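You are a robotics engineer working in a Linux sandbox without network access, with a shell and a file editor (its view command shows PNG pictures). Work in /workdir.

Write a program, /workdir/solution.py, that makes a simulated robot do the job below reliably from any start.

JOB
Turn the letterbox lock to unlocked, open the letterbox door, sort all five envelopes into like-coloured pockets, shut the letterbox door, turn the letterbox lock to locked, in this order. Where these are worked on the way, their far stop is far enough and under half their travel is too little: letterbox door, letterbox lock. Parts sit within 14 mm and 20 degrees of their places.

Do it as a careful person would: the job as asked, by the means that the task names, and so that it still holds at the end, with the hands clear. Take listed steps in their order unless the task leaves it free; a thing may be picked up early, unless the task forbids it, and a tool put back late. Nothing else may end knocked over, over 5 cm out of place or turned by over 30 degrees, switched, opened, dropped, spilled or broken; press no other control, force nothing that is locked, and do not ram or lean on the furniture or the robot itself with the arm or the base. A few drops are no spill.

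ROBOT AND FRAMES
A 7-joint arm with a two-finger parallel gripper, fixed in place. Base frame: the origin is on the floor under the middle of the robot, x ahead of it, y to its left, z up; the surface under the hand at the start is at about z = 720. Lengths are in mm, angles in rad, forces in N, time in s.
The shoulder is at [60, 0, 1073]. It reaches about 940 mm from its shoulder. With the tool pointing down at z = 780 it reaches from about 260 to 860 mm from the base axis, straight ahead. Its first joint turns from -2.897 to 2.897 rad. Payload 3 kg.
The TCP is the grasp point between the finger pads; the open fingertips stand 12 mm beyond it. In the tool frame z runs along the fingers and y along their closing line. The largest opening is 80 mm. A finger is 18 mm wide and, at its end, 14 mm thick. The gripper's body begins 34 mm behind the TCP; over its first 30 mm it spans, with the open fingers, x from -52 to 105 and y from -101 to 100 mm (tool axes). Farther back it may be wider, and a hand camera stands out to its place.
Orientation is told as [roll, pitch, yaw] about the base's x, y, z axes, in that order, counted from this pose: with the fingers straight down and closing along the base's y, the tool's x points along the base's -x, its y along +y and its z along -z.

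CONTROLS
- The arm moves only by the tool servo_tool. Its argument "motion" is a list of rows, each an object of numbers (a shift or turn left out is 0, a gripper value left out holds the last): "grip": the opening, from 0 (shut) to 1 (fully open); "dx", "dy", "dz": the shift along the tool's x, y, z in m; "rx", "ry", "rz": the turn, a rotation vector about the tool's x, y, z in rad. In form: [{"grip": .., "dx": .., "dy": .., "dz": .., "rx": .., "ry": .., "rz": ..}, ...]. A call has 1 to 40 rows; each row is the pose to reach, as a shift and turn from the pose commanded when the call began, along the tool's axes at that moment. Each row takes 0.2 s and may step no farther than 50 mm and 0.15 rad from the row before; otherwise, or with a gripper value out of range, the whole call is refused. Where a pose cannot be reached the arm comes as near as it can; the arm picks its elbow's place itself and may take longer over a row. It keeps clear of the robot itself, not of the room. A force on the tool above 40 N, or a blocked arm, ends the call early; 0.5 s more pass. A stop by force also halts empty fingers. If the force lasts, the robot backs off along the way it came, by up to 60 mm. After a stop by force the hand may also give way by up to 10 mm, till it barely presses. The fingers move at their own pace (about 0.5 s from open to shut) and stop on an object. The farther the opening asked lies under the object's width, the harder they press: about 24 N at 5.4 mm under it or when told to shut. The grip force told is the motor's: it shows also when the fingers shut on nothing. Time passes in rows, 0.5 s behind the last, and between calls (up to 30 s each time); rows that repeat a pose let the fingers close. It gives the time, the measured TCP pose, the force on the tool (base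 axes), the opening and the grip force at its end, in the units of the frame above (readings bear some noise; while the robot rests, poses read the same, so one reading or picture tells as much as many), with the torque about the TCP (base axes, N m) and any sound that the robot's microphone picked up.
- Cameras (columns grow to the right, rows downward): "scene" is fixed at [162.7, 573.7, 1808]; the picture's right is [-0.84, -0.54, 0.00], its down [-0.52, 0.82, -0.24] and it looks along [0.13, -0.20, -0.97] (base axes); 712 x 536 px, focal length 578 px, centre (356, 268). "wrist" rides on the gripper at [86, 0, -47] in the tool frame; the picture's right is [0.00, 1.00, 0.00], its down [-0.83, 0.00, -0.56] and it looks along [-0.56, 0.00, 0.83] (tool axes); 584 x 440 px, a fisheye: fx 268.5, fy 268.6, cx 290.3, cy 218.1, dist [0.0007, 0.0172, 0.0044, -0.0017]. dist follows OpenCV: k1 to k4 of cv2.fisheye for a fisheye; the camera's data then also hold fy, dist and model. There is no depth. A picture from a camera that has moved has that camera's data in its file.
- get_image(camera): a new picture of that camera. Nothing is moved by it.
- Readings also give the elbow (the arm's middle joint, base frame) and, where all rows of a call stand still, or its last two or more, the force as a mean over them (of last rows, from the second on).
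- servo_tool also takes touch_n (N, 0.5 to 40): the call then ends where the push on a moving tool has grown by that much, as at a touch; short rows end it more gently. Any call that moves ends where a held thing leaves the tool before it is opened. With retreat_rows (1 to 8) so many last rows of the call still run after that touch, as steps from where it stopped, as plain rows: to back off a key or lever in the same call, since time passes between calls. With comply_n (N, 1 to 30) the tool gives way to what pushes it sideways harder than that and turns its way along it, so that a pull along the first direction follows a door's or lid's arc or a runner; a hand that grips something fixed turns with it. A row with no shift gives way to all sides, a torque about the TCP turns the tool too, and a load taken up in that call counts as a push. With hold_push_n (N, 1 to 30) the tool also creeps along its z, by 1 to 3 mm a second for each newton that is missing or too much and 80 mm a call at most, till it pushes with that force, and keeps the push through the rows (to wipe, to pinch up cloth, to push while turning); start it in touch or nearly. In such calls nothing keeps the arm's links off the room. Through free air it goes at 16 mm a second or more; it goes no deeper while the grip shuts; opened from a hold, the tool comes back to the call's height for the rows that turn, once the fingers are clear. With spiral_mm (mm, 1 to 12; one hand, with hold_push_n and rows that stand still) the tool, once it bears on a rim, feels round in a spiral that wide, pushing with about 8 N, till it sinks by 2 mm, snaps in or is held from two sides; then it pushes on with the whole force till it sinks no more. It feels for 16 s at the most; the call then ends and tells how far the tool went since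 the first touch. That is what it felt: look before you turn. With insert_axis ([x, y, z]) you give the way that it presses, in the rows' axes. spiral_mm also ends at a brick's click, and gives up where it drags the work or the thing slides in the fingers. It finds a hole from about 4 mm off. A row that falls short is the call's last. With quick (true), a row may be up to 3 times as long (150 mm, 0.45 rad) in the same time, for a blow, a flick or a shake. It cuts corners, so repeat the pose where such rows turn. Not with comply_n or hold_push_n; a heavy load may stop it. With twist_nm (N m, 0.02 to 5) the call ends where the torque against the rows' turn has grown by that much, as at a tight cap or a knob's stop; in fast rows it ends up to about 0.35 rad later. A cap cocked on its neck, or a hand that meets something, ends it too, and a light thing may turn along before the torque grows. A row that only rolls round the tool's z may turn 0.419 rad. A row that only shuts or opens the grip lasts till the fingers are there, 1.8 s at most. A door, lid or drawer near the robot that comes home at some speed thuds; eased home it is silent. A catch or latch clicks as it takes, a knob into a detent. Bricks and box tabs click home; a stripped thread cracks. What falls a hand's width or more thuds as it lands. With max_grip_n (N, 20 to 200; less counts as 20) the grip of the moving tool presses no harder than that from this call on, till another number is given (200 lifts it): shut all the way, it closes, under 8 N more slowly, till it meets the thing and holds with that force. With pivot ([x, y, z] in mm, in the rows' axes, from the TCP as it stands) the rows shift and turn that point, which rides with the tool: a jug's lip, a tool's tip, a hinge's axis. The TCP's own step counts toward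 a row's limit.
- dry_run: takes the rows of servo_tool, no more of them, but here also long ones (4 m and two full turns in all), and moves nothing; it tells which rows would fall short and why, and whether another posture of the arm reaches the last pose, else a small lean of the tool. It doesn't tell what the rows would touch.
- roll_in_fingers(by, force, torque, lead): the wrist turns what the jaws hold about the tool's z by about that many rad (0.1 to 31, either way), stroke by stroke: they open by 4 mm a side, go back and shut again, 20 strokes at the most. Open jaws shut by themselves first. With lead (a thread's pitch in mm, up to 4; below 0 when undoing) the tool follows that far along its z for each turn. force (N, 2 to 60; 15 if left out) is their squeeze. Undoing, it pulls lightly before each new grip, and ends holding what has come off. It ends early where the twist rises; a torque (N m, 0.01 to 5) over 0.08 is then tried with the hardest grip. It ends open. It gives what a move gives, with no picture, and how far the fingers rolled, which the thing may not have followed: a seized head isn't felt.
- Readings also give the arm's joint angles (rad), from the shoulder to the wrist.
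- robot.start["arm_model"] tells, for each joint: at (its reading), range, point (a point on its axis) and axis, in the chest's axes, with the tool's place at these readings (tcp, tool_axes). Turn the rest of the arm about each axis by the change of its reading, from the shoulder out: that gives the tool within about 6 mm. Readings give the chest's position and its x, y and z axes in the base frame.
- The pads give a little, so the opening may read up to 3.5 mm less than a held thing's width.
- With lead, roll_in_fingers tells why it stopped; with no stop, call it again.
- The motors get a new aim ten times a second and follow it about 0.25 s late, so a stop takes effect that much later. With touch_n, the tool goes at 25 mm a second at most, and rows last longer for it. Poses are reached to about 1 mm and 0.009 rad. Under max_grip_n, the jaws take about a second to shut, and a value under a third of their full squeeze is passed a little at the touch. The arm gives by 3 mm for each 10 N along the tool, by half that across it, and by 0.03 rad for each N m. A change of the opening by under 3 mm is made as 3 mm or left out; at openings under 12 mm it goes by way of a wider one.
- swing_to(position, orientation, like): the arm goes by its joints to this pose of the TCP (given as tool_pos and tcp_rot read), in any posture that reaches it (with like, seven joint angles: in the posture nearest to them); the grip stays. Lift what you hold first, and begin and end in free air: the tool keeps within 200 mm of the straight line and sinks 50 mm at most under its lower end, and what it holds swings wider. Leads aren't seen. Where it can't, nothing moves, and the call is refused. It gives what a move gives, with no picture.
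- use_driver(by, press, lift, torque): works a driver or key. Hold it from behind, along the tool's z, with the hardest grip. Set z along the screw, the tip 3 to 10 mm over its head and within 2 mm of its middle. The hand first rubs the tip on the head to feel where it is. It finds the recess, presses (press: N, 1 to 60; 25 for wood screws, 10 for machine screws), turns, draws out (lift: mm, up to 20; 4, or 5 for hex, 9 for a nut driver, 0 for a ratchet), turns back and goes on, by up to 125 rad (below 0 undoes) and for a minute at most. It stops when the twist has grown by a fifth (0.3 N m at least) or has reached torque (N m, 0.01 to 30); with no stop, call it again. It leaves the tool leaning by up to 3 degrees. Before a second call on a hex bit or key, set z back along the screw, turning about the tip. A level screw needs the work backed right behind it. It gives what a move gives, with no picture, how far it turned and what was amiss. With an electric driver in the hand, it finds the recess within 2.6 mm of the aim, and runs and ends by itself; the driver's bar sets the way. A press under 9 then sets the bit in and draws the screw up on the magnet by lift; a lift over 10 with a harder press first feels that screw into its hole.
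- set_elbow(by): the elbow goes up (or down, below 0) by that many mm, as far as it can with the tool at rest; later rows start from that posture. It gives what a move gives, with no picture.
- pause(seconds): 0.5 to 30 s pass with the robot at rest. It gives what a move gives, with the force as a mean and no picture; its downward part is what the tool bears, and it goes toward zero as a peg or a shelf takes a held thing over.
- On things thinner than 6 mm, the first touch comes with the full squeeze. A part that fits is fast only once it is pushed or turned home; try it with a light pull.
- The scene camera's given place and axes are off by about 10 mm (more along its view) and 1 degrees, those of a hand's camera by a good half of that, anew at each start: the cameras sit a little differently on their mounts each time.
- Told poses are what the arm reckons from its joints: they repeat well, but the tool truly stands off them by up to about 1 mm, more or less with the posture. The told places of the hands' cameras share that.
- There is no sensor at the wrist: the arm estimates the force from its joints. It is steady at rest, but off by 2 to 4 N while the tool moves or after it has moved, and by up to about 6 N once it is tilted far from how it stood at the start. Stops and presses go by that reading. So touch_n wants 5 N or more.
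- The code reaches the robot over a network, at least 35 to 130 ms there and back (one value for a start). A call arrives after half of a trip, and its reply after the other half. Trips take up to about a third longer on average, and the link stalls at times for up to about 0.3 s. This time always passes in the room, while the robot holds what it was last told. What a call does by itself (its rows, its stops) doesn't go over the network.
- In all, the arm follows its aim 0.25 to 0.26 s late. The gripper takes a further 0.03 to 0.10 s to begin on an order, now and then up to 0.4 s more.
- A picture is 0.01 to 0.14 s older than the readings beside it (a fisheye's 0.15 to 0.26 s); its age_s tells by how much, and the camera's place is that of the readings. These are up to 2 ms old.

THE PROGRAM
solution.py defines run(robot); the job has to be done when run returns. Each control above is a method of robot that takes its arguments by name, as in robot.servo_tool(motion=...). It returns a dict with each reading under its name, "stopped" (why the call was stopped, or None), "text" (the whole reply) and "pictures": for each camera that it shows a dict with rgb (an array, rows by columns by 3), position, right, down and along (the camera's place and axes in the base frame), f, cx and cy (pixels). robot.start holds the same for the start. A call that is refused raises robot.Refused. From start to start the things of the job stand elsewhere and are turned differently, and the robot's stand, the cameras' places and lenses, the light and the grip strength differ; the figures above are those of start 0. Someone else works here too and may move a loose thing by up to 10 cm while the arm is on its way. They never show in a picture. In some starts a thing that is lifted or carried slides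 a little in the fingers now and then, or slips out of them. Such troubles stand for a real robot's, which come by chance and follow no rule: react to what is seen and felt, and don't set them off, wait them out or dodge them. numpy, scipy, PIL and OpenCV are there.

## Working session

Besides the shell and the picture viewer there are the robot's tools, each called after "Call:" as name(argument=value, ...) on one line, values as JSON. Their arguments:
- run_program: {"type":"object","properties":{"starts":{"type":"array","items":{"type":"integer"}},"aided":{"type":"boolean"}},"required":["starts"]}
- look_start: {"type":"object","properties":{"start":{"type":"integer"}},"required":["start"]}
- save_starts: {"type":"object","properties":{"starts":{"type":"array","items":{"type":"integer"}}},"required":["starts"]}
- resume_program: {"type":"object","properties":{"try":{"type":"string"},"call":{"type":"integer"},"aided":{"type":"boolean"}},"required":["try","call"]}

Start 0 reads:
time_s: 0.0
tool_pos: [175.3, 513.5, 1006.3]
tcp_rot: [0.0, 0.0, -0.002]
wrist_force: [0.0, 0.0, 0.0]
wrist_torque: [0.0, 0.0, 0.0]
opening: 80.0
grasp_force: 0.1
joint angles: [1.335, 0.012, 0.014, 2.231, 0.0, 0.899, 1.351]
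elbow: [79.0, 84.1, 1388.1]
chest position: [0.1, -0.0, 1073.2]
chest axes: [[1.0, 0.0004, 0.0], [-0.0004, 1.0, 0.0], [0.0, 0.0, 1.0]]
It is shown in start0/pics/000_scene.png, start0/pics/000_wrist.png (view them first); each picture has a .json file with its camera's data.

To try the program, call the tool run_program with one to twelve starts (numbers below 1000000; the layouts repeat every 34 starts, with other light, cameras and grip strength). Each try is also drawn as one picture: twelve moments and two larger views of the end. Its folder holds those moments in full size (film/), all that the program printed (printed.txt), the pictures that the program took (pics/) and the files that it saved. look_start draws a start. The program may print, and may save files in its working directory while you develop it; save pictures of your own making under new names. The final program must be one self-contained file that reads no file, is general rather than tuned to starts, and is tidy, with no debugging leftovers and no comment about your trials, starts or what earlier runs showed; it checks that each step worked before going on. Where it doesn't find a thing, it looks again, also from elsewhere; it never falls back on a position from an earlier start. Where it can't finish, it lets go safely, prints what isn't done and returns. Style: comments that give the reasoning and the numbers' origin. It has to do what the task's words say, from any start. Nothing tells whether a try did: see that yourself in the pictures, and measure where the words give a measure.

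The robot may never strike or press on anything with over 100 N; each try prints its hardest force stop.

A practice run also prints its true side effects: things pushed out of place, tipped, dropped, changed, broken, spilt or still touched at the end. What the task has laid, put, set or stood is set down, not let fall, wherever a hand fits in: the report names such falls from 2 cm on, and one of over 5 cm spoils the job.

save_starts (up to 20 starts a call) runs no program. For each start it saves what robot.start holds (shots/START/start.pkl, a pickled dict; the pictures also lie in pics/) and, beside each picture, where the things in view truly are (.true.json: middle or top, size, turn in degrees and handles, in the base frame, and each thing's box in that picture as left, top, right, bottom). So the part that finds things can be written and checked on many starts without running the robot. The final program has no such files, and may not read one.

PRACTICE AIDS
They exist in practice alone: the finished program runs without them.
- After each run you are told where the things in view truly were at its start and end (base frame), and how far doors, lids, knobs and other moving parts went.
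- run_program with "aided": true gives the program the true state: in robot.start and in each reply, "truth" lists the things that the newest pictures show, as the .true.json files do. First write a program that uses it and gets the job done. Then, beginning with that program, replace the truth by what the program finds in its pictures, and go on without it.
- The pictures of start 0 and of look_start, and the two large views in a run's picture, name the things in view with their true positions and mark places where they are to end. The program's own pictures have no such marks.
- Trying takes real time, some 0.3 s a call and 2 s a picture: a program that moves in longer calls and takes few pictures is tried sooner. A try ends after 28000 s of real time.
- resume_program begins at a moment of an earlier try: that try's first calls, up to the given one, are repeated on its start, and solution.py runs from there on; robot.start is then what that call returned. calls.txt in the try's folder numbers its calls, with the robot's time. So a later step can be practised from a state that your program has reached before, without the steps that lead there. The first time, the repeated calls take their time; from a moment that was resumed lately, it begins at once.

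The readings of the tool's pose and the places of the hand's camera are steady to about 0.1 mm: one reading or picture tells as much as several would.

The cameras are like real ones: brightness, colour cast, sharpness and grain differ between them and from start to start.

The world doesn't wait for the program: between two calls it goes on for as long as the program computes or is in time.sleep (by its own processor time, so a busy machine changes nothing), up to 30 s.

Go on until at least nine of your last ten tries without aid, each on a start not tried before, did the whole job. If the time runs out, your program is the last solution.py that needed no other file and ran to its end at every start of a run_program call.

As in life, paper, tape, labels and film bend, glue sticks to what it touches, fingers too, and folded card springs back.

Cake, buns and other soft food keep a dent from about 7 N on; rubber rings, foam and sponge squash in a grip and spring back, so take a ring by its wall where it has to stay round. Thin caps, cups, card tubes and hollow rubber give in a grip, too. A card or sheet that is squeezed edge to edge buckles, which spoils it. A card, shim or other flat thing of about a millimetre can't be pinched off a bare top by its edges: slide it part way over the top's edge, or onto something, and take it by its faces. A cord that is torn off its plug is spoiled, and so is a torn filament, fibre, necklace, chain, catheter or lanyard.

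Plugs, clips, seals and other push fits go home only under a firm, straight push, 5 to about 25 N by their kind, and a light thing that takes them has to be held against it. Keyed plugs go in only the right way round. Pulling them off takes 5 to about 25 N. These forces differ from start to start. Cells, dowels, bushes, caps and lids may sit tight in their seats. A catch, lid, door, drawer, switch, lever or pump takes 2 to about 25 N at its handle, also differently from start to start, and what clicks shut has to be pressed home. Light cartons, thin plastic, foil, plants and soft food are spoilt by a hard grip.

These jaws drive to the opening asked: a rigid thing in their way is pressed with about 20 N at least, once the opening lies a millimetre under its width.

```bash
cd /workdir; ls -laR . | head -50; cat start0/pics/*.json; nproc; free -g
```

```text
.:
total 16
drwxr-xr-x  4 agent agent 4096 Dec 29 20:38 .
drwxr-xr-x 22 root  root  4096 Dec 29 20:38 ..
drwxr-xr-x  2 agent agent 4096 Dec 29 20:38 pics
drwxr-xr-x  3 agent agent 4096 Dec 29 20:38 start0

./pics:
total 8
drwxr-xr-x 2 agent agent 4096 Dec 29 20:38 .
drwxr-xr-x 4 agent agent 4096 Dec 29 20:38 ..

./start0:
total 12
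drwxr-xr-x 3 agent agent 4096 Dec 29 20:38 .
drwxr-xr-x 4 agent agent 4096 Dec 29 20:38 ..
drwxr-xr-x 2 agent agent 4096 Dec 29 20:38 pics

./start0/pics:
total 948
drwxr-xr-x 2 agent agent   4096 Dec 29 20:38 .
drwxr-xr-x 3 agent agent   4096 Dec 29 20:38 ..
-rw-r--r-- 1 agent agent    197 Jan  1  1970 000_scene.json
-rw-r--r-- 1 agent agent 568911 Jan  1  1970 000_scene.png
-rw-r--r-- 1 agent agent    270 Jan  1  1970 000_wrist.json
-rw-r--r-- 1 agent agent 383793 Jan  1  1970 000_wrist.png
{"position": [162.7, 573.7, 1808.0], "right": [-0.8441, -0.5362, 0.0], "down": [-0.5209, 0.8199, -0.2377], "along": [0.1275, -0.2007, -0.9713], "f": 578.1, "cx": 356.0, "cy": 268.0, "age_s": 0.057}{"position": [88.7, 514.0, 1053.8], "right": [0.0008, 1.0, -0.0001], "down": [0.8275, -0.0006, 0.5615], "along": [0.5615, -0.0006, -0.8275], "f": 268.5, "cx": 290.3, "cy": 218.1, "fy": 268.6, "dist": [0.0007, 0.0172, 0.0044, -0.0017], "model": "fisheye", "age_s": 0.195}2
               total        used        free      shared  buff/cache   available
Mem:               3           0           3           0           0           3
Swap:              0           0           0
```

View /workdir/start0/pics/000_scene.png

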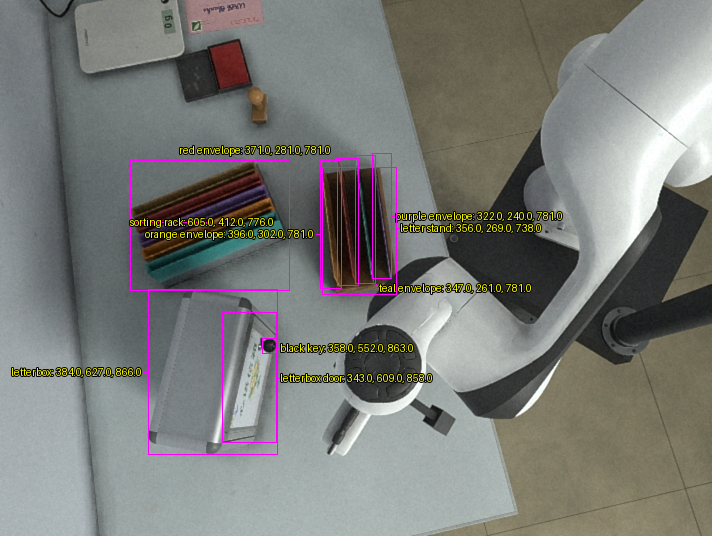

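View /workdir/start0/pics/000_wrist.png

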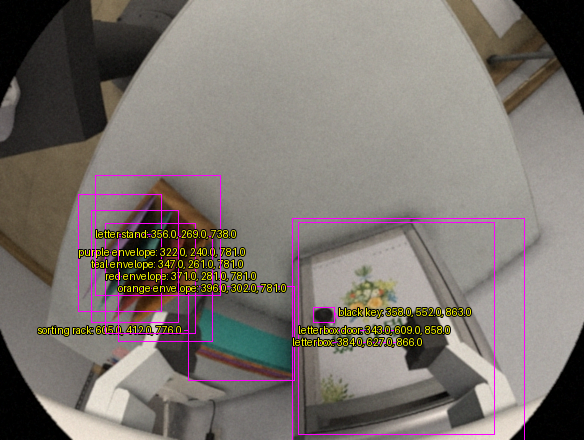

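Call:
save_starts(starts=[0,1,2,3,4,5,6,7,8,9,10,11,12,13,14,15,16,17,18,19])

```text
shots/0: start.pkl, pics/000_scene.true.json, pics/000_wrist.true.json
shots/1: start.pkl, pics/000_scene.true.json, pics/000_wrist.true.json
shots/2: start.pkl, pics/000_scene.true.json, pics/000_wrist.true.json
shots/3: start.pkl, pics/000_scene.true.json, pics/000_wrist.true.json
shots/4: start.pkl, pics/000_scene.true.json, pics/000_wrist.true.json
shots/5: start.pkl, pics/000_scene.true.json, pics/000_wrist.true.json
shots/6: start.pkl, pics/000_scene.true.json, pics/000_wrist.true.json
shots/7: start.pkl, pics/000_scene.true.json, pics/000_wrist.true.json
shots/8: start.pkl, pics/000_scene.true.json, pics/000_wrist.true.json
shots/9: start.pkl, pics/000_scene.true.json, pics/000_wrist.true.json
shots/10: start.pkl, pics/000_scene.true.json, pics/000_wrist.true.json
shots/11: start.pkl, pics/000_scene.true.json, pics/000_wrist.true.json
shots/12: start.pkl, pics/000_scene.true.json, pics/000_wrist.true.json
shots/13: start.pkl, pics/000_scene.true.json, pics/000_wrist.true.json
shots/14: start.pkl, pics/000_scene.true.json, pics/000_wrist.true.json
shots/15: start.pkl, pics/000_scene.true.json, pics/000_wrist.true.json
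shots/16: start.pkl, pics/000_scene.true.json, pics/000_wrist.true.json
shots/17: start.pkl, pics/000_scene.true.json, pics/000_wrist.true.json
shots/18: start.pkl, pics/000_scene.true.json, pics/000_wrist.true.json
shots/19: start.pkl, pics/000_scene.true.json, pics/000_wrist.true.json
```

Call:
look_start(start=1)

```text
time_s: 0.0
tool_pos: [123.7, 455.9, 1085.8]
tcp_rot: [0.0, 0.0, 0.0]
wrist_force: [0.0, 0.0, 0.0]
wrist_torque: [0.0, 0.0, 0.0]
opening: 80.1
grasp_force: 0.0
joint angles: [1.332, -0.274, 0.094, 2.332, 0.03, 1.084, 1.408]
elbow: [50.9, -4.9, 1399.0]
chest position: [-0.2, 0.0, 1073.0]
chest axes: [[1.0, 0.0, 0.0], [0.0, 1.0, 0.0], [0.0, 0.0, 1.0]]
pictures: runs/002_start1/pics/000_scene.png, runs/002_start1/pics/000_wrist.png
```

Call:
save_starts(starts=[20,21,22,23,24,25,26,27,28,29,30,31,32,33,34,35,36,37,68,69])

```text
shots/20: start.pkl, pics/000_scene.true.json, pics/000_wrist.true.json
shots/21: start.pkl, pics/000_scene.true.json, pics/000_wrist.true.json
shots/22: start.pkl, pics/000_scene.true.json, pics/000_wrist.true.json
shots/23: start.pkl, pics/000_scene.true.json, pics/000_wrist.true.json
shots/24: start.pkl, pics/000_scene.true.json, pics/000_wrist.true.json
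shots/25: start.pkl, pics/000_scene.true.json, pics/000_wrist.true.json
shots/26: start.pkl, pics/000_scene.true.json, pics/000_wrist.true.json
shots/27: start.pkl, pics/000_scene.true.json, pics/000_wrist.true.json
shots/28: start.pkl, pics/000_scene.true.json, pics/000_wrist.true.json
shots/29: start.pkl, pics/000_scene.true.json, pics/000_wrist.true.json
shots/30: start.pkl, pics/000_scene.true.json, pics/000_wrist.true.json
shots/31: start.pkl, pics/000_scene.true.json, pics/000_wrist.true.json
shots/32: start.pkl, pics/000_scene.true.json, pics/000_wrist.true.json
shots/33: start.pkl, pics/000_scene.true.json, pics/000_wrist.true.json
shots/34: start.pkl, pics/000_scene.true.json, pics/000_wrist.true.json
shots/35: start.pkl, pics/000_scene.true.json, pics/000_wrist.true.json
shots/36: start.pkl, pics/000_scene.true.json, pics/000_wrist.true.json
shots/37: start.pkl, pics/000_scene.true.json, pics/000_wrist.true.json
shots/68: start.pkl, pics/000_scene.true.json, pics/000_wrist.true.json
shots/69: start.pkl, pics/000_scene.true.json, pics/000_wrist.true.json
```

```bash
cd /workdir; ls shots/0 shots/0/pics; cat shots/0/pics/000_scene.true.json; echo; cat shots/1/pics/000_scene.true.json; echo; python3 -c "
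import pickle
d=pickle.load(open('shots/0/start.pkl','rb'))
for k,v in d.items():
    if k=='pictures':
        for c,p in v.items(): print(c,{a:(b if a!='rgb' else b.shape) for a,b in p.items()})
    else: print(k,v)
"; python3 --version; python3 -c "import cv2,scipy,numpy;print(cv2.__version__,scipy.__version__,numpy.__version__)"; pip list 2>/dev/null
```

```text
shots/0:
pics
start.pkl

shots/0/pics:
000_scene.json
000_scene.png
000_scene.true.json
000_wrist.json
000_wrist.png
000_wrist.true.json
{"time_s": 0.0, "things": [{"name": "letterbox door", "centre": [343.0, 609.0, 858.0], "handles": [[349.0, 548.0, 863.0]], "moves": "turns", "axis": [0.0, 0.0, -1.0], "pivot": [310.0, 689.0, 738.0], "now": 0.0, "shut_open": [0.0, 112.0], "box": [222, 312, 276, 442]}, {"name": "sorting rack", "centre": [605.0, 412.0, 776.0], "size": [256.0, 172.0, 112.0], "yaw": 56.0, "tilt": 0, "foot_top_z": [720.0, 832.0], "box": [130, 160, 289, 290]}, {"name": "red envelope", "centre": [371.0, 281.0, 781.0], "size": [220.0, 110.0, 2.0], "yaw": -50.0, "tilt": 85, "foot_top_z": [726.0, 836.0], "box": [337, 158, 358, 285]}, {"name": "purple envelope", "centre": [322.0, 240.0, 781.0], "size": [220.0, 110.0, 2.0], "yaw": -50.0, "tilt": 85, "foot_top_z": [726.0, 836.0], "box": [372, 153, 391, 278]}, {"name": "orange envelope", "centre": [396.0, 302.0, 781.0], "size": [220.0, 110.0, 2.0], "yaw": -50.0, "tilt": 85, "foot_top_z": [726.0, 836.0], "box": [320, 160, 341, 288]}, {"name": "teal envelope", "centre": [347.0, 261.0, 781.0], "size": [220.0, 110.0, 2.0], "yaw": -50.0, "tilt": 85, "foot_top_z": [726.0, 836.0], "box": [355, 155, 375, 283]}, {"name": "black key", "centre": [358.0, 552.0, 863.0], "size": [40.0, 23.0, 6.0], "yaw": 23.0, "tilt": 2, "foot_top_z": [859.0, 866.0], "box": [262, 338,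 276, 353]}, {"name": "letterbox", "centre": [384.0, 627.0, 866.0], "size": [215.0, 100.0, 292.0], "yaw": -67.0, "tilt": 0, "foot_top_z": [720.0, 1012.0], "box": [148, 289, 277, 454]}, {"name": "letter stand", "centre": [356.0, 269.0, 738.0], "size": [236.0, 116.0, 36.0], "yaw": -50.0, "tilt": 0, "foot_top_z": [720.0, 756.0], "box": [322, 167, 396, 294]}]}
{"time_s": 0.0, "things": [{"name": "letterbox door", "centre": [346.0, 665.0, 858.0], "handles": [[379.0, 613.0, 863.0]], "moves": "turns", "axis": [0.0, 0.0, -1.0], "pivot": [281.0, 721.0, 738.0], "now": 0.0, "shut_open": [0.0, 112.0], "box": [268, 141, 371, 221]}, {"name": "sorting rack", "centre": [624.0, 547.0, 776.0], "size": [256.0, 172.0, 112.0], "yaw": 74.0, "tilt": 0, "foot_top_z": [720.0, 832.0], "box": [424, 137, 520, 273]}, {"name": "red envelope", "centre": [516.0, 308.0, 781.0], "size": [220.0, 110.0, 2.0], "yaw": -56.0, "tilt": 85, "foot_top_z": [726.0, 836.0], "box": [425, 292, 536, 367]}, {"name": "purple envelope", "centre": [463.0, 273.0, 781.0], "size": [220.0, 110.0, 2.0], "yaw": -56.0, "tilt": 85, "foot_top_z": [726.0, 836.0], "box": [407, 321, 517, 394]}, {"name": "orange envelope", "centre": [543.0, 326.0, 781.0], "size": [220.0, 110.0, 2.0], "yaw": -56.0, "tilt": 85, "foot_top_z": [726.0, 836.0], "box": [434, 279, 544, 353]}, {"name": "teal envelope", "centre": [489.0, 290.0, 781.0], "size": [220.0, 110.0, 2.0], "yaw": -56.0, "tilt": 85, "foot_top_z": [726.0, 836.0], "box": [416, 307, 526, 380]}, {"name": "black key", "centre": [385.0, 620.0, 863.0], "size": [40.0, 23.0, 6.0], "yaw": 49.0, "tilt": 2, "foot_top_z": [859.0, 866.0], "box": [345, 196, 358, 208]}, {"name": "letterbox", "centre": [375.0, 699.0, 866.0], "size": [215.0, 100.0, 292.0], "yaw": -41.0, "tilt": 0, "foot_top_z": [720.0, 1012.0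], "box": [259, 85, 398, 223]}]}
stopped None
text time_s: 0.0
tool_pos: [175.3, 513.5, 1006.3]
tcp_rot: [0.0, 0.0, -0.002]
wrist_force: [0.0, 0.0, 0.0]
wrist_torque: [0.0, 0.0, 0.0]
opening: 80.0
grasp_force: 0.1
joint angles: [1.335, 0.012, 0.014, 2.231, 0.0, 0.899, 1.351]
elbow: [79.0, 84.1, 1388.1]
chest position: [0.1, -0.0, 1073.2]
chest axes: [[1.0, 0.0004, 0.0], [-0.0004, 1.0, 0.0], [0.0, 0.0, 1.0]]
time_s 0.0
tool_pos [175.3, 513.5, 1006.3]
tcp_rot [0.0, 0.0, -0.002]
wrist_force [0.0, 0.0, 0.0]
wrist_torque [0.0, 0.0, 0.0]
opening 80.0
grasp_force 0.1
joint angles [1.335, 0.012, 0.014, 2.231, 0.0, 0.899, 1.351]
elbow [79.0, 84.1, 1388.1]
chest position [0.1, -0.0, 1073.2]
chest axes [[1.0, 0.0004, 0.0], [-0.0004, 1.0, 0.0], [0.0, 0.0, 1.0]]
scene {'position': array([ 162.7,  573.7, 1808. ]), 'right': array([-0.8441, -0.5362,  0.    ]), 'down': array([-0.5209,  0.8199, -0.2377]), 'along': array([ 0.1275, -0.2007, -0.9713]), 'f': 578.1, 'cx': 356.0, 'cy': 268.0, 'age_s': 0.057, 'rgb': (536, 712, 3)}
wrist {'position': array([  88.7,  514. , 1053.8]), 'right': array([ 8.e-04,  1.e+00, -1.e-04]), 'down': array([ 8.275e-01, -6.000e-04,  5.615e-01]), 'along': array([ 5.615e-01, -6.000e-04, -8.275e-01]), 'f': 268.5, 'cx': 290.3, 'cy': 218.1, 'fy': 268.6, 'dist': array([ 0.0007,  0.0172,  0.0044, -0.0017]), 'model': 'fisheye', 'age_s': 0.195, 'rgb': (440, 584, 3)}
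arm_model {'at': [1.335, 0.01222, 0.01466, 2.23088, 0.00035, 0.89815, 1.35106], 'range': [[-2.86234, 2.86234], [-1.72788, 1.72788], [-2.86234, 2.86234], [0.10472, 3.03687], [-2.86234, 2.86234], [-0.57596, 3.12414], [-3.64774, 2.07694]], 'point': [[60.0, 0.0, 0.0], [60.0, 0.0, 0.0], [60.9, 3.7, 316.0], [79.0, 84.2, 315.0], [156.1, 427.5, 140.4], [156.1, 427.5, 140.4], [175.4, 513.4, 33.4]], 'axis': [[0.0, 0.0, 1.0], [-0.9723, 0.2336, 0.0], [0.0028, 0.0119, 0.9999], [-0.9757, 0.2193, 0.0002], [0.1715, 0.7634, -0.6227], [-0.9756, 0.2194, 0.0004], [-0.0003, 0.0005, -1.0]], 'slides': [False, False, False, False, False, False, False], 'tcp': [175.4, 513.5, -66.6], 'tool_axes': [[-1.0, 0.0015, 0.0003], [0.0015, 1.0, 0.0005], [-0.0003, 0.0005, -1.0]]}
Python 3.13.15
4.12.0 1.16.1 2.3.5
```

View /workdir/runs/002_start1/pics/000_scene.png

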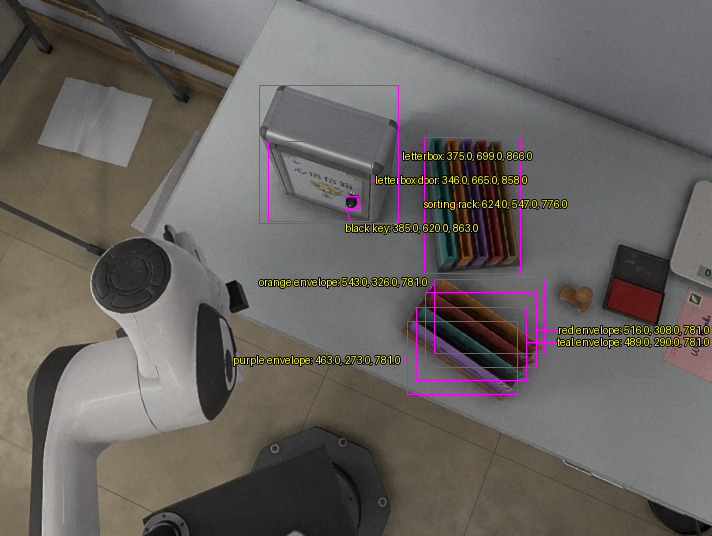

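```bash
cd /workdir; mkdir -p dev; cat > dev/tab.py <<'E'
import json,pickle,glob,os,numpy as np
ss=sorted(int(x) for x in os.listdir('shots'))
for s in ss:
    T={}
    for c in('wrist','scene'):
        for t in json.load(open(f'shots/{s}/pics/000_{c}.true.json'))['things']: T[t['name']]=t
    d=pickle.load(open(f'shots/{s}/start.pkl','rb'))
    o=f"{s:2d} "
    for n in('letterbox','sorting rack','letter stand','black key'):
        if n in T: o+=f"{n[-5:]} {np.array(T[n]['centre']).astype(int)} {T[n]['yaw']:.0f} | "
    o+=' '.join(n.split()[0] for n in T if 'envel' in n)
    o+=f" tool {np.array(d['tool_pos']).astype(int)} {d['tcp_rot'][2]} cam {d['pictures']['scene']['position'].astype(int)} {d['pictures']['scene']['f']} {d['pictures']['scene']['rgb'].shape}"
    print(o)
    print('     ',[ (n,T[n]['size']) for n in T if 'size' in T[n] and ('envel' not in n or n.startswith('pu'))], T.get('letterbox door',{}).get('axis'), T.get('letterbox door',{}).get('shut_open')) if s<3 else None
E
python3 dev/tab.py
cat > dev/mont.py <<'E'
import sys,cv2,numpy as np
def mont(files,out,cols=3,scale=1.0,labels=None):
    ims=[cv2.imread(f) if isinstance(f,str) else f for f in files]
    h=max(i.shape[0] for i in ims); w=max(i.shape[1] for i in ims)
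    rows=(len(ims)+cols-1)//cols
    M=np.zeros((rows*h,cols*w,3),np.uint8)
    for k,i in enumerate(ims):
        i=i.copy()
        lab=labels[k] if labels else (files[k][-34:] if isinstance(files[k],str) else str(k))
        cv2.putText(i,str(lab),(4,16),0,0.55,(0,255,255),1,cv2.LINE_AA)
        M[k//cols*h:k//cols*h+i.shape[0],k%cols*w:k%cols*w+i.shape[1]]=i
    if scale!=1: M=cv2.resize(M,None,fx=scale,fy=scale,interpolation=cv2.INTER_AREA if scale<1 else cv2.INTER_CUBIC)
    cv2.imwrite(out,M)
if __name__=='__main__':
    mont(sys.argv[4:],sys.argv[1],int(sys.argv[2]),float(sys.argv[3]))
E
python3 dev/mont.py dev/m1.png 4 0.7 $(for i in $(seq 0 11); do echo shots/$i/pics/000_scene.png; done)
```

```text
 0 erbox [384 627 866] -67 |  rack [605 412 776] 56 | stand [356 269 738] -50 | k key [358 552 863] 23 | red purple orange teal tool [ 175  513 1006] -0.002 cam [ 162  573 1808] 578.1 (536, 712, 3)
      [('sorting rack', [256.0, 172.0, 112.0]), ('purple envelope', [220.0, 110.0, 2.0]), ('black key', [40.0, 23.0, 6.0]), ('letterbox', [215.0, 100.0, 292.0]), ('letter stand', [236.0, 116.0, 36.0])] [0.0, 0.0, -1.0] [0.0, 112.0]
 1 erbox [375 699 866] -41 |  rack [624 547 776] 74 | k key [385 620 863] 49 | red purple orange teal tool [ 123  455 1085] 0.0 cam [ 278  297 1805] 535.4 (536, 712, 3)
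      [('sorting rack', [256.0, 172.0, 112.0]), ('purple envelope', [220.0, 110.0, 2.0]), ('black key', [40.0, 23.0, 6.0]), ('letterbox', [215.0, 100.0, 292.0])] [0.0, 0.0, -1.0] [0.0, 112.0]
 2  rack [555 555 776] 23 | red purple orange teal tool [ -89  447 1095] 0.002 cam [  22  570 1780] 671.2 (536, 712, 3)
      [('sorting rack', [256.0, 172.0, 112.0]), ('purple envelope', [220.0, 110.0, 2.0])] [0.0, 0.0, -1.0] [0.0, 112.0]
 3 erbox [407 589 866] -34 |  rack [594 335 776] 137 | stand [544  95 738] -54 | k key [425 511 863] 56 | brown red purple orange teal tool [ 367  332 1074] 0.002 cam [ 249  263 1808] 499.8 (536, 712, 3)
 4 erbox [365 717 866] -68 |  rack [560 536 776] 46 | stand [339 340 738] -41 | k key [338 642 863] 22 | red purple orange teal tool [ 357  327 1036] 0.0 cam [  97  416 1789] 736.3 (536, 712, 3)
 5  rack [643 410 776] -9 | stand [454 204 738] -54 | red purple orange teal tool [ 400   35 1042] -0.005 cam [ 102  635 1783] 666.9 (536, 712, 3)
 6  rack [603 531 776] -19 | stand [411 394 738] -32 | red purple orange teal tool [ 421  206 1082] 0.0 cam [ 320  418 1830] 645.3 (536, 712, 3)
 7 erbox [348 573 866] -57 |  rack [563 358 776] 130 | stand [397 229 738] -54 | k key [334 495 863] 33 | brown red purple orange teal tool [ 331  441 1041] 0.0 cam [ 305  443 1795] 633.1 (536, 712, 3)
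 8 erbox [281 569 866] -27 |  rack [561 373 776] -62 | k key [309 494 863] 63 | red purple orange teal tool [  43  538 1035] 0.0 cam [ 197  -60 2121] 736.3 (536, 712, 3)
 9 erbox [409 654 866] -25 |  rack [686 497 776] 120 | stand [461 258 738] -71 | k key [440 581 863] 65 | brown red purple orange teal tool [ 383  374 1057] -0.002 cam [ 358  321 1810] 551.0 (536, 712, 3)
10 erbox [437 539 866] -28 |  rack [659 374 776] -128 | stand [452 202 738] -61 | k key [465 464 863] 62 | red purple orange teal tool [239 368 996] 0.0 cam [ 464  229 1789] 533.4 (536, 712, 3)
11 erbox [357 586 866] -20 |  rack [598 373 776] -122 | stand [466 160 738] -56 | k key [394 516 863] 70 | red purple orange teal tool [ 469  200 1014] 0.0 cam [ 599  149 1779] 563.4 (536, 712, 3)
12 erbox [432 569 866] -58 |  rack [679 413 776] 71 | k key [419 491 863] 32 | red purple orange teal tool [  83  531 1002] 0.002 cam [  -3  378 2108] 736.3 (536, 712, 3)
13  rack [707 393 776] 100 | stand [483 208 738] -55 | red purple orange teal tool [ 478   16 1013] 0.0 cam [ 148  283 1807] 550.9 (536, 712, 3)
14 erbox [372 651 866] -11 |  rack [630 433 776] -119 | stand [383 276 738] -71 | k key [420 588 863] 79 | red purple orange teal tool [ 468  275 1028] 0.0 cam [ 114  294 1763] 519.5 (536, 712, 3)
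15 erbox [392 571 866] -30 |  rack [667 363 776] -142 | stand [458 185 738] -25 | k key [417 495 863] 60 | brown red purple orange teal tool [ 347  403 1057] 0.0 cam [ 353  478 1809] 593.8 (536, 712, 3)
16  rack [637 446 776] 106 | stand [425 242 738] -55 | red purple orange teal tool [ 494   76 1078] -0.002 cam [ 240  344 1803] 542.4 (536, 712, 3)
17 erbox [398 696 866] -65 |  rack [622 440 776] -62 | k key [375 620 863] 25 | red purple orange teal tool [156 470 998] 0.002 cam [ 101  434 1806] 530.7 (536, 712, 3)
18 erbox [386 609 866] -18 |  rack [655 501 776] -127 | stand [413 310 738] -54 | k key [425 540 863] 72 | red purple orange teal tool [ 88 440 999] -0.007 cam [ 245  231 1785] 626.7 (536, 712, 3)
19  rack [670 478 776] -38 | stand [608 232 738] -51 | red purple orange teal tool [ 514  207 1059] 0.002 cam [ 149  557 1763] 495.3 (536, 712, 3)
20  rack [523 487 776] -113 | stand [437 246 738] -43 | k key [328 608 863] 36 | red purple orange teal tool [410 234 999] -0.002 cam [  17  552 1718] 588.3 (536, 712, 3)
21  rack [639 422 776] 34 | stand [410 259 738] -64 | red purple orange teal tool [ 497   33 1053] 0.0 cam [ 441   57 1755] 632.2 (536, 712, 3)
22 erbox [412 651 866] -22 |  rack [636 482 776] 78 | stand [493 260 738] -40 | k key [447 580 863] 68 | brown red purple orange teal tool [ 428  311 1099] 0.0 cam [ 445  195 1781] 606.9 (536, 712, 3)
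23  rack [658 499 776] -162 | stand [395 341 738] -44 | red purple orange teal tool [ 403   44 1036] 0.002 cam [  52  447 1766] 523.3 (536, 712, 3)
24  rack [624 420 776] -88 | red purple orange teal tool [ -10  388 1061] 0.0 cam [ 299  222 2183] 736.3 (536, 712, 3)
25 erbox [490 602 866] -31 |  rack [679 372 776] -166 | stand [520 147 738] -56 | k key [512 526 863] 59 | red purple orange teal tool [ 358  326 1026] 0.0 cam [ 385  101 2141] 736.3 (536, 712, 3)
26 erbox [410 702 866] -70 |  rack [651 493 776] 130 | k key [381 628 863] 20 | red purple orange teal tool [ 134  519 1087] 0.0 cam [  85  465 1751] 508.3 (536, 712, 3)
27  rack [605 452 776] 98 | stand [438 223 738] -57 | red purple orange teal tool [ 348  158 1090] -0.002 cam [ 196  546 1841] 527.5 (536, 712, 3)
28 erbox [426 530 866] -48 |  rack [680 371 776] 142 | k key [425 450 863] 42 | brown red purple orange teal tool [ 214  467 1082] 0.0 cam [ 381  196 1809] 576.8 (536, 712, 3)
29 erbox [406 668 866] -73 |  rack [643 489 776] 10 | stand [385 375 738] -54 | k key [373 596 863] 17 | red purple orange teal tool [ 219  358 1076] 0.0 cam [  91  249 2135] 736.3 (536, 712, 3)
30  rack [685 387 776] -79 | red purple orange teal tool [  19  461 1066] 0.0 cam [ 243  249 1818] 684.4 (536, 712, 3)
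31  rack [614 568 776] -104 | red purple orange teal tool [ 442   68 1087] 0.0 cam [ 453  290 1792] 614.8 (536, 712, 3)
32 erbox [717 256 866] -114 |  rack [697 -77 776] 162 | k key [645 224 863] -24 | brown red purple orange teal tool [ 466  295 1071] 0.0 cam [ 459  191 1846] 614.5 (536, 712, 3)
33 erbox [712 218 866] -122 |  rack [ 780 -116  776] 83 | stand [ 467 -116  738] -67 | k key [636 196 863] -32 | red purple orange teal tool [ 445   84 1005] 0.0 cam [ 330  265 2178] 736.3 (536, 712, 3)
34  rack [605 412 776] 56 | k key [358 552 863] 23 | red purple orange teal tool [   4  519 1067] 0.002 cam [  75  290 1790] 647.2 (536, 712, 3)
35 erbox [375 699 866] -41 |  rack [624 547 776] 74 | stand [500 297 738] -56 | k key [385 620 863] 49 | brown red purple orange teal tool [ 394  339 1092] 0.0 cam [ 410  414 1835] 557.9 (536, 712, 3)
36  rack [556 554 776] 23 | stand [352 405 738] -56 | k key [343 641 863] 36 | red purple orange teal tool [ 395  281 1034] 0.0 cam [ 221  484 1801] 715.2 (536, 712, 3)
37 erbox [407 589 866] -34 |  rack [594 335 776] 137 | stand [544  95 738] -54 | k key [425 511 863] 56 | brown red purple orange teal tool [ 405  280 1074] 0.0 cam [ 253  -35 2118] 736.3 (536, 712, 3)
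68 erbox [384 627 866] -67 |  rack [605 412 776] 56 | stand [356 269 738] -50 | k key [358 552 863] 23 | brown red purple orange teal tool [ 212  345 1087] -0.002 cam [ 202  382 1827] 582.1 (536, 712, 3)
69 erbox [375 699 866] -41 |  rack [624 547 776] 74 | stand [500 298 738] -56 | k key [385 620 863] 49 | red purple orange teal tool [ 375  307 1068] 0.0 cam [ 276  217 1782] 601.0 (536, 712, 3)
```

View /workdir/dev/m1.png

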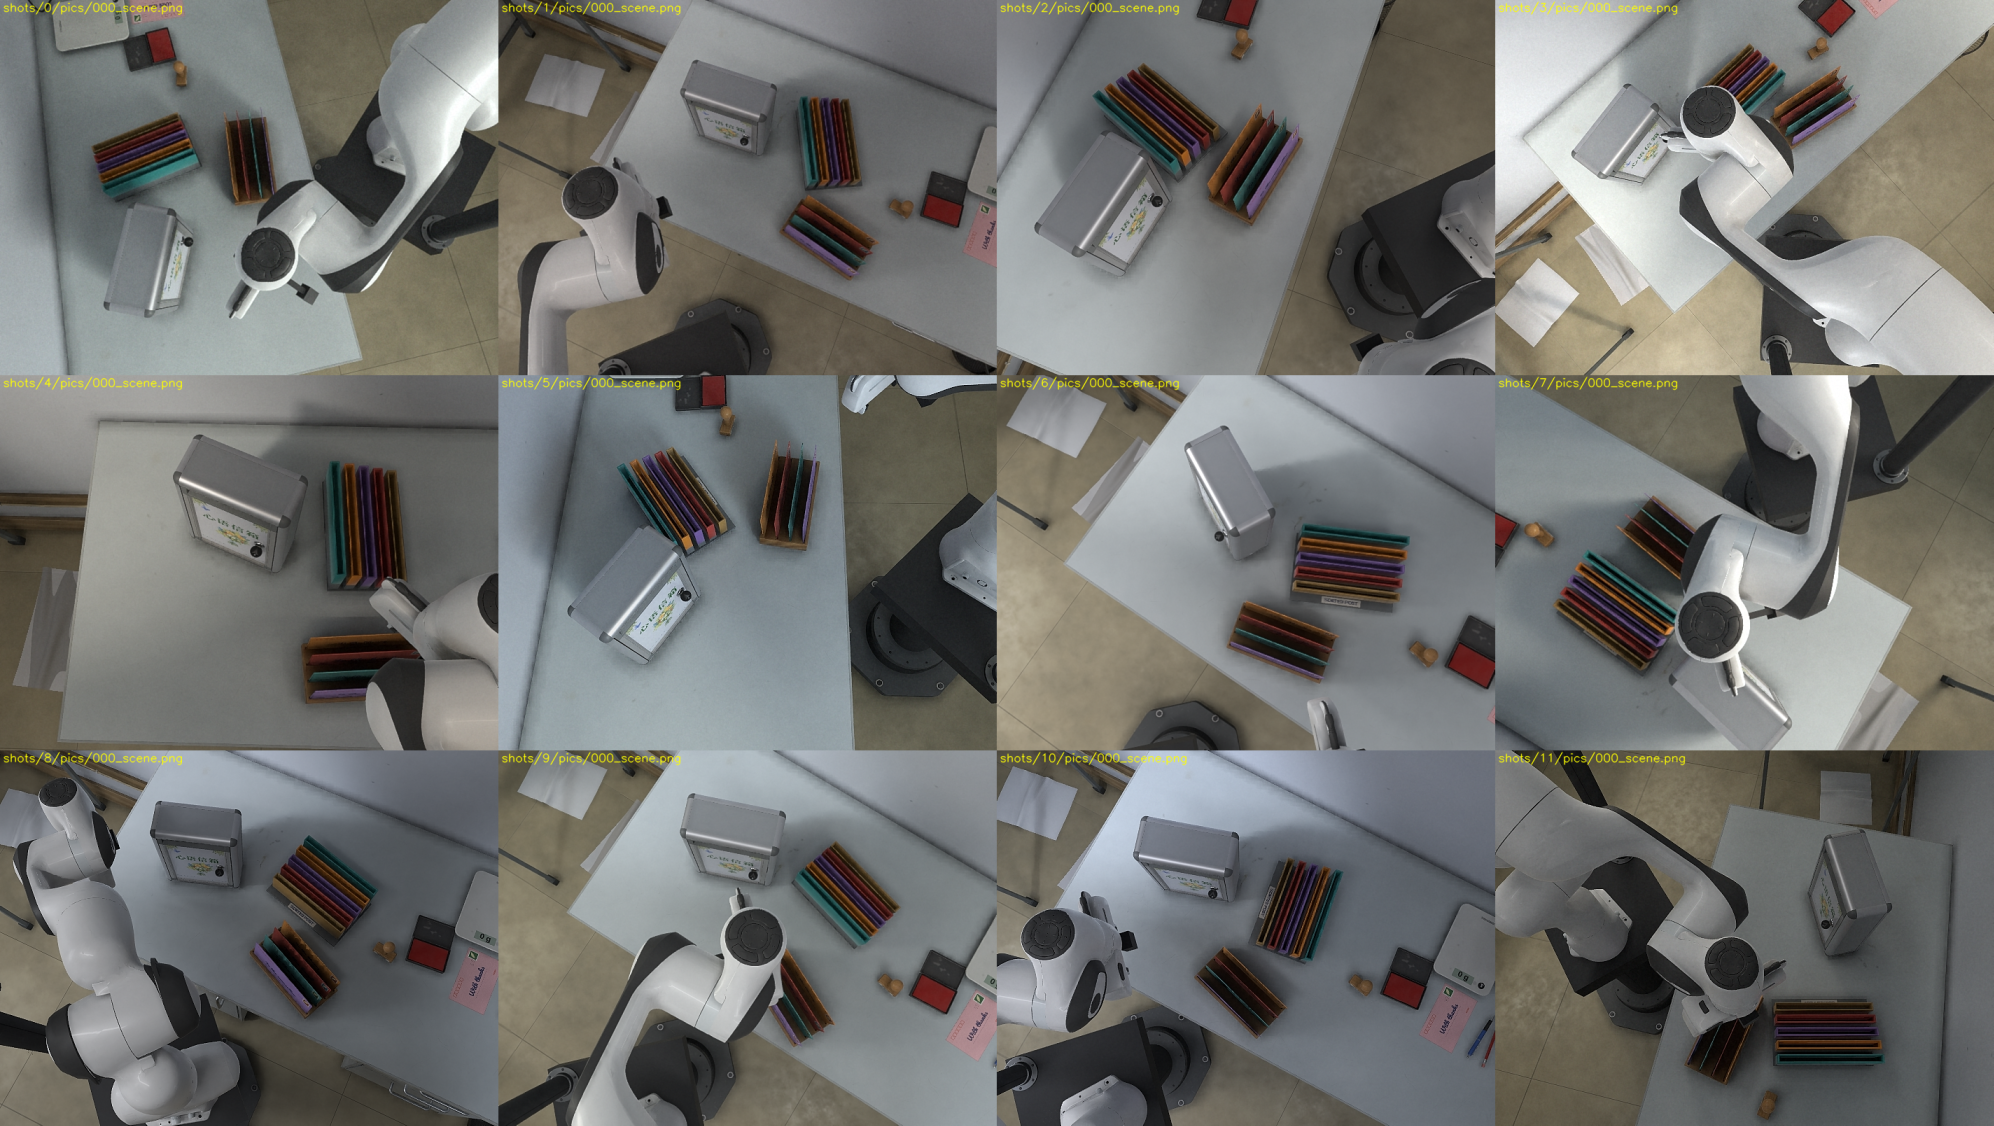

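```bash
cd /workdir; python3 - <<'E'
import json,os,numpy as np
for s in sorted(int(x) for x in os.listdir('shots')):
    T={}
    for c in('wrist','scene'):
        for t in json.load(open(f'shots/{s}/pics/000_{c}.true.json'))['things']: T[t['name']]=t;t['cam']=c
    if 'brown envelope' in T:
        print(s,T['brown envelope'],T['letterbox']['centre'],T['letterbox']['yaw'])
    if s in (3,4): print(set(T))
    if 'letterbox door' in T and 'letterbox' in T:
        b=T['letterbox'];a=np.radians(b['yaw']);R=np.array([[np.cos(a),np.sin(a)],[-np.sin(a),np.cos(a)]])
        f=lambda p:np.round(R@(np.array(p[:2])-b['centre'][:2]),1)
        d=T['letterbox door']
        print('   ',s,'piv',f(d['pivot']),'handle',f(d['handles'][0]),'ctr',f(d['centre']),'key',f(T['black key']['centre']) if 'black key' in T else None,d['shut_open'],d['now'],d['axis'])
E
python3 dev/mont.py dev/m1.png 4 0.85 $(for i in 3 7 9 15 22 28 32 35 0 1 8 12; do echo shots/$i/pics/000_wrist.png; done)
```

```text
    0 piv [-86.  -43.9] handle [ 59.  -63.1] ctr [  0.5 -44.8] key [ 58.9 -53.2] [0.0, 112.0] 0.0 [0.0, 0.0, -1.0]
    1 piv [-85.4 -45.1] handle [ 59.4 -62.3] ctr [  0.4 -44.7] key [ 59.4 -53.1] [0.0, 112.0] 0.0 [0.0, 0.0, -1.0]
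3 {'name': 'brown envelope', 'centre': [417.0, 590.0, 832.0], 'size': [230.0, 120.0, 1.0], 'yaw': -124.0, 'tilt': 70, 'foot_top_z': [724.0, 940.0], 'cam': 'scene'} [407.0, 589.0, 866.0] -34.0
{'purple envelope', 'sorting rack', 'brown envelope', 'letterbox door', 'teal envelope', 'black key', 'orange envelope', 'letterbox', 'red envelope', 'letter stand'}
    3 piv [-86.6 -45.1] handle [ 58.3 -63.2] ctr [ -0.  -44.7] key [ 58.5 -54.6] [0.0, 112.0] 0.0 [0.0, 0.0, -1.0]
{'purple envelope', 'sorting rack', 'letterbox door', 'teal envelope', 'black key', 'orange envelope', 'letterbox', 'red envelope', 'letterbox lock', 'rubber stamp', 'letter stand'}
    4 piv [-86.1 -45. ] handle [ 58.8 -62.6] ctr [  0.4 -44.4] key [ 59.4 -53.1] [0.0, 112.0] 0.0 [0.0, 0.0, -1.0]
7 {'name': 'brown envelope', 'centre': [358.0, 570.0, 832.0], 'size': [230.0, 120.0, 1.0], 'yaw': -147.0, 'tilt': 70, 'foot_top_z': [724.0, 940.0], 'cam': 'scene'} [348.0, 573.0, 866.0] -57.0
    7 piv [-86.  -44.3] handle [ 58.2 -62.8] ctr [ -0.6 -44.9] key [ 57.8 -54.2] [0.0, 112.0] 0.0 [0.0, 0.0, -1.0]
    8 piv [-86.4 -44. ] handle [ 58.2 -63.5] ctr [ -0.6 -45.2] key [ 59.  -54.1] [0.0, 112.0] 0.0 [0.0, 0.0, -1.0]
9 {'name': 'brown envelope', 'centre': [419.0, 658.0, 832.0], 'size': [230.0, 120.0, 1.0], 'yaw': -115.0, 'tilt': 70, 'foot_top_z': [724.0, 940.0], 'cam': 'scene'} [409.0, 654.0, 866.0] -25.0
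    9 piv [-85.8 -45.5] handle [ 60.  -62.5] ctr [ -0.3 -44.3] key [ 58.9 -53.1] [0.0, 112.0] 0.0 [0.0, 0.0, -1.0]
    10 piv [-85.6 -45.5] handle [ 59.3 -62.5] ctr [  0.2 -45.2] key [ 59.9 -53.1] [0.0, 112.0] 0.0 [0.0, 0.0, -1.0]
    11 piv [-86.4 -43.2] handle [ 59.  -62.6] ctr [ -0.1 -43.7] key [ 58.7 -53.1] [0.0, 112.0] 0.0 [0.0, 0.0, -1.0]
    12 piv [-85.5 -44.4] handle [ 59.3 -61.8] ctr [  0.7 -44.1] key [ 59.3 -52.4] [0.0, 112.0] 0.0 [0.0, 0.0, -1.0]
    14 piv [-85.9 -45.2] handle [ 59.1 -62.9] ctr [  0.5 -44.7] key [ 59.1 -52.7] [0.0, 112.0] 0.0 [0.0, 0.0, -1.0]
15 {'name': 'brown envelope', 'centre': [403.0, 573.0, 832.0], 'size': [230.0, 120.0, 1.0], 'yaw': -120.0, 'tilt': 70, 'foot_top_z': [724.0, 940.0], 'cam': 'scene'} [392.0, 571.0, 866.0] -30.0
    15 piv [-85.1 -44.5] handle [ 59.3 -62.7] ctr [  0.4 -44.8] key [ 59.7 -53.3] [0.0, 112.0] 0.0 [0.0, 0.0, -1.0]
    17 piv [-86.  -44.9] handle [ 59.4 -61.9] ctr [  0.3 -44.3] key [ 59.2 -53. ] [0.0, 112.0] 0.0 [0.0, 0.0, -1.0]
    18 piv [-86.7 -43.9] handle [ 58.3 -63.1] ctr [ -0.3 -44.3] key [ 58.4 -53.6] [0.0, 112.0] 0.0 [0.0, 0.0, -1.0]
22 {'name': 'brown envelope', 'centre': [422.0, 656.0, 832.0], 'size': [230.0, 120.0, 1.0], 'yaw': -112.0, 'tilt': 70, 'foot_top_z': [724.0, 940.0], 'cam': 'scene'} [412.0, 651.0, 866.0] -22.0
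    22 piv [-85.6 -44.3] handle [ 58.7 -62.6] ctr [ -0.4 -44.4] key [ 59.  -52.7] [0.0, 112.0] 0.0 [0.0, 0.0, -1.0]
    25 piv [-86.2 -44.8] handle [ 58.7 -62.7] ctr [ -0.1 -44.4] key [ 58.  -53.8] [0.0, 112.0] 0.0 [0.0, 0.0, -1.0]
    26 piv [-85.7 -45.4] handle [ 59.4 -62. ] ctr [  0.7 -44.9] key [ 59.6 -52.6] [0.0, 112.0] 0.0 [0.0, 0.0, -1.0]
28 {'name': 'brown envelope', 'centre': [437.0, 529.0, 832.0], 'size': [230.0, 120.0, 1.0], 'yaw': -138.0, 'tilt': 70, 'foot_top_z': [724.0, 940.0], 'cam': 'scene'} [426.0, 530.0, 866.0] -48.0
    28 piv [-86.2 -44.9] handle [ 58.6 -63.5] ctr [ -0.5 -45.3] key [ 58.8 -54.3] [0.0, 112.0] 0.0 [0.0, 0.0, -1.0]
    29 piv [-85.9 -44.9] handle [ 58.5 -61.8] ctr [  0.2 -44. ] key [ 59.2 -52.6] [0.0, 112.0] 0.0 [0.0, 0.0, -1.0]
32 {'name': 'brown envelope', 'centre': [721.0, 246.0, 832.0], 'size': [230.0, 120.0, 1.0], 'yaw': 156.0, 'tilt': 70, 'foot_top_z': [724.0, 940.0], 'cam': 'scene'} [717.0, 256.0, 866.0] -114.0
    32 piv [-86.2 -44.9] handle [ 58.5 -62.6] ctr [ -0.2 -43.9] key [ 58.5 -52.8] [0.0, 112.0] 0.0 [0.0, 0.0, -1.0]
    33 piv [-86.5 -44.6] handle [ 58.9 -62.2] ctr [  0.1 -43.6] key [ 58.9 -52.8] [0.0, 112.0] 0.0 [0.0, 0.0, -1.0]
35 {'name': 'brown envelope', 'centre': [386.0, 699.0, 832.0], 'size': [230.0, 120.0, 1.0], 'yaw': -131.0, 'tilt': 70, 'foot_top_z': [724.0, 940.0], 'cam': 'scene'} [375.0, 699.0, 866.0] -41.0
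    35 piv [-85.4 -45.1] handle [ 59.4 -62.3] ctr [  0.4 -44.7] key [ 59.4 -53.1] [0.0, 112.0] 0.0 [0.0, 0.0, -1.0]
37 {'name': 'brown envelope', 'centre': [417.0, 590.0, 832.0], 'size': [230.0, 120.0, 1.0], 'yaw': -124.0, 'tilt': 70, 'foot_top_z': [724.0, 940.0], 'cam': 'scene'} [407.0, 589.0, 866.0] -34.0
    37 piv [-86.6 -45.1] handle [ 58.3 -63.2] ctr [ -0.  -44.7] key [ 58.5 -54.6] [0.0, 112.0] 0.0 [0.0, 0.0, -1.0]
68 {'name': 'brown envelope', 'centre': [394.0, 622.0, 832.0], 'size': [230.0, 120.0, 1.0], 'yaw': -157.0, 'tilt': 70, 'foot_top_z': [724.0, 940.0], 'cam': 'scene'} [384.0, 627.0, 866.0] -67.0
    68 piv [-86.  -43.9] handle [ 59.  -63.1] ctr [  0.5 -44.8] key [ 58.9 -53.2] [0.0, 112.0] 0.0 [0.0, 0.0, -1.0]
    69 piv [-86.1 -45.7] handle [ 59.4 -62.3] ctr [  0.4 -44.7] key [ 59.4 -53.1] [0.0, 112.0] 0.0 [0.0, 0.0, -1.0]
```

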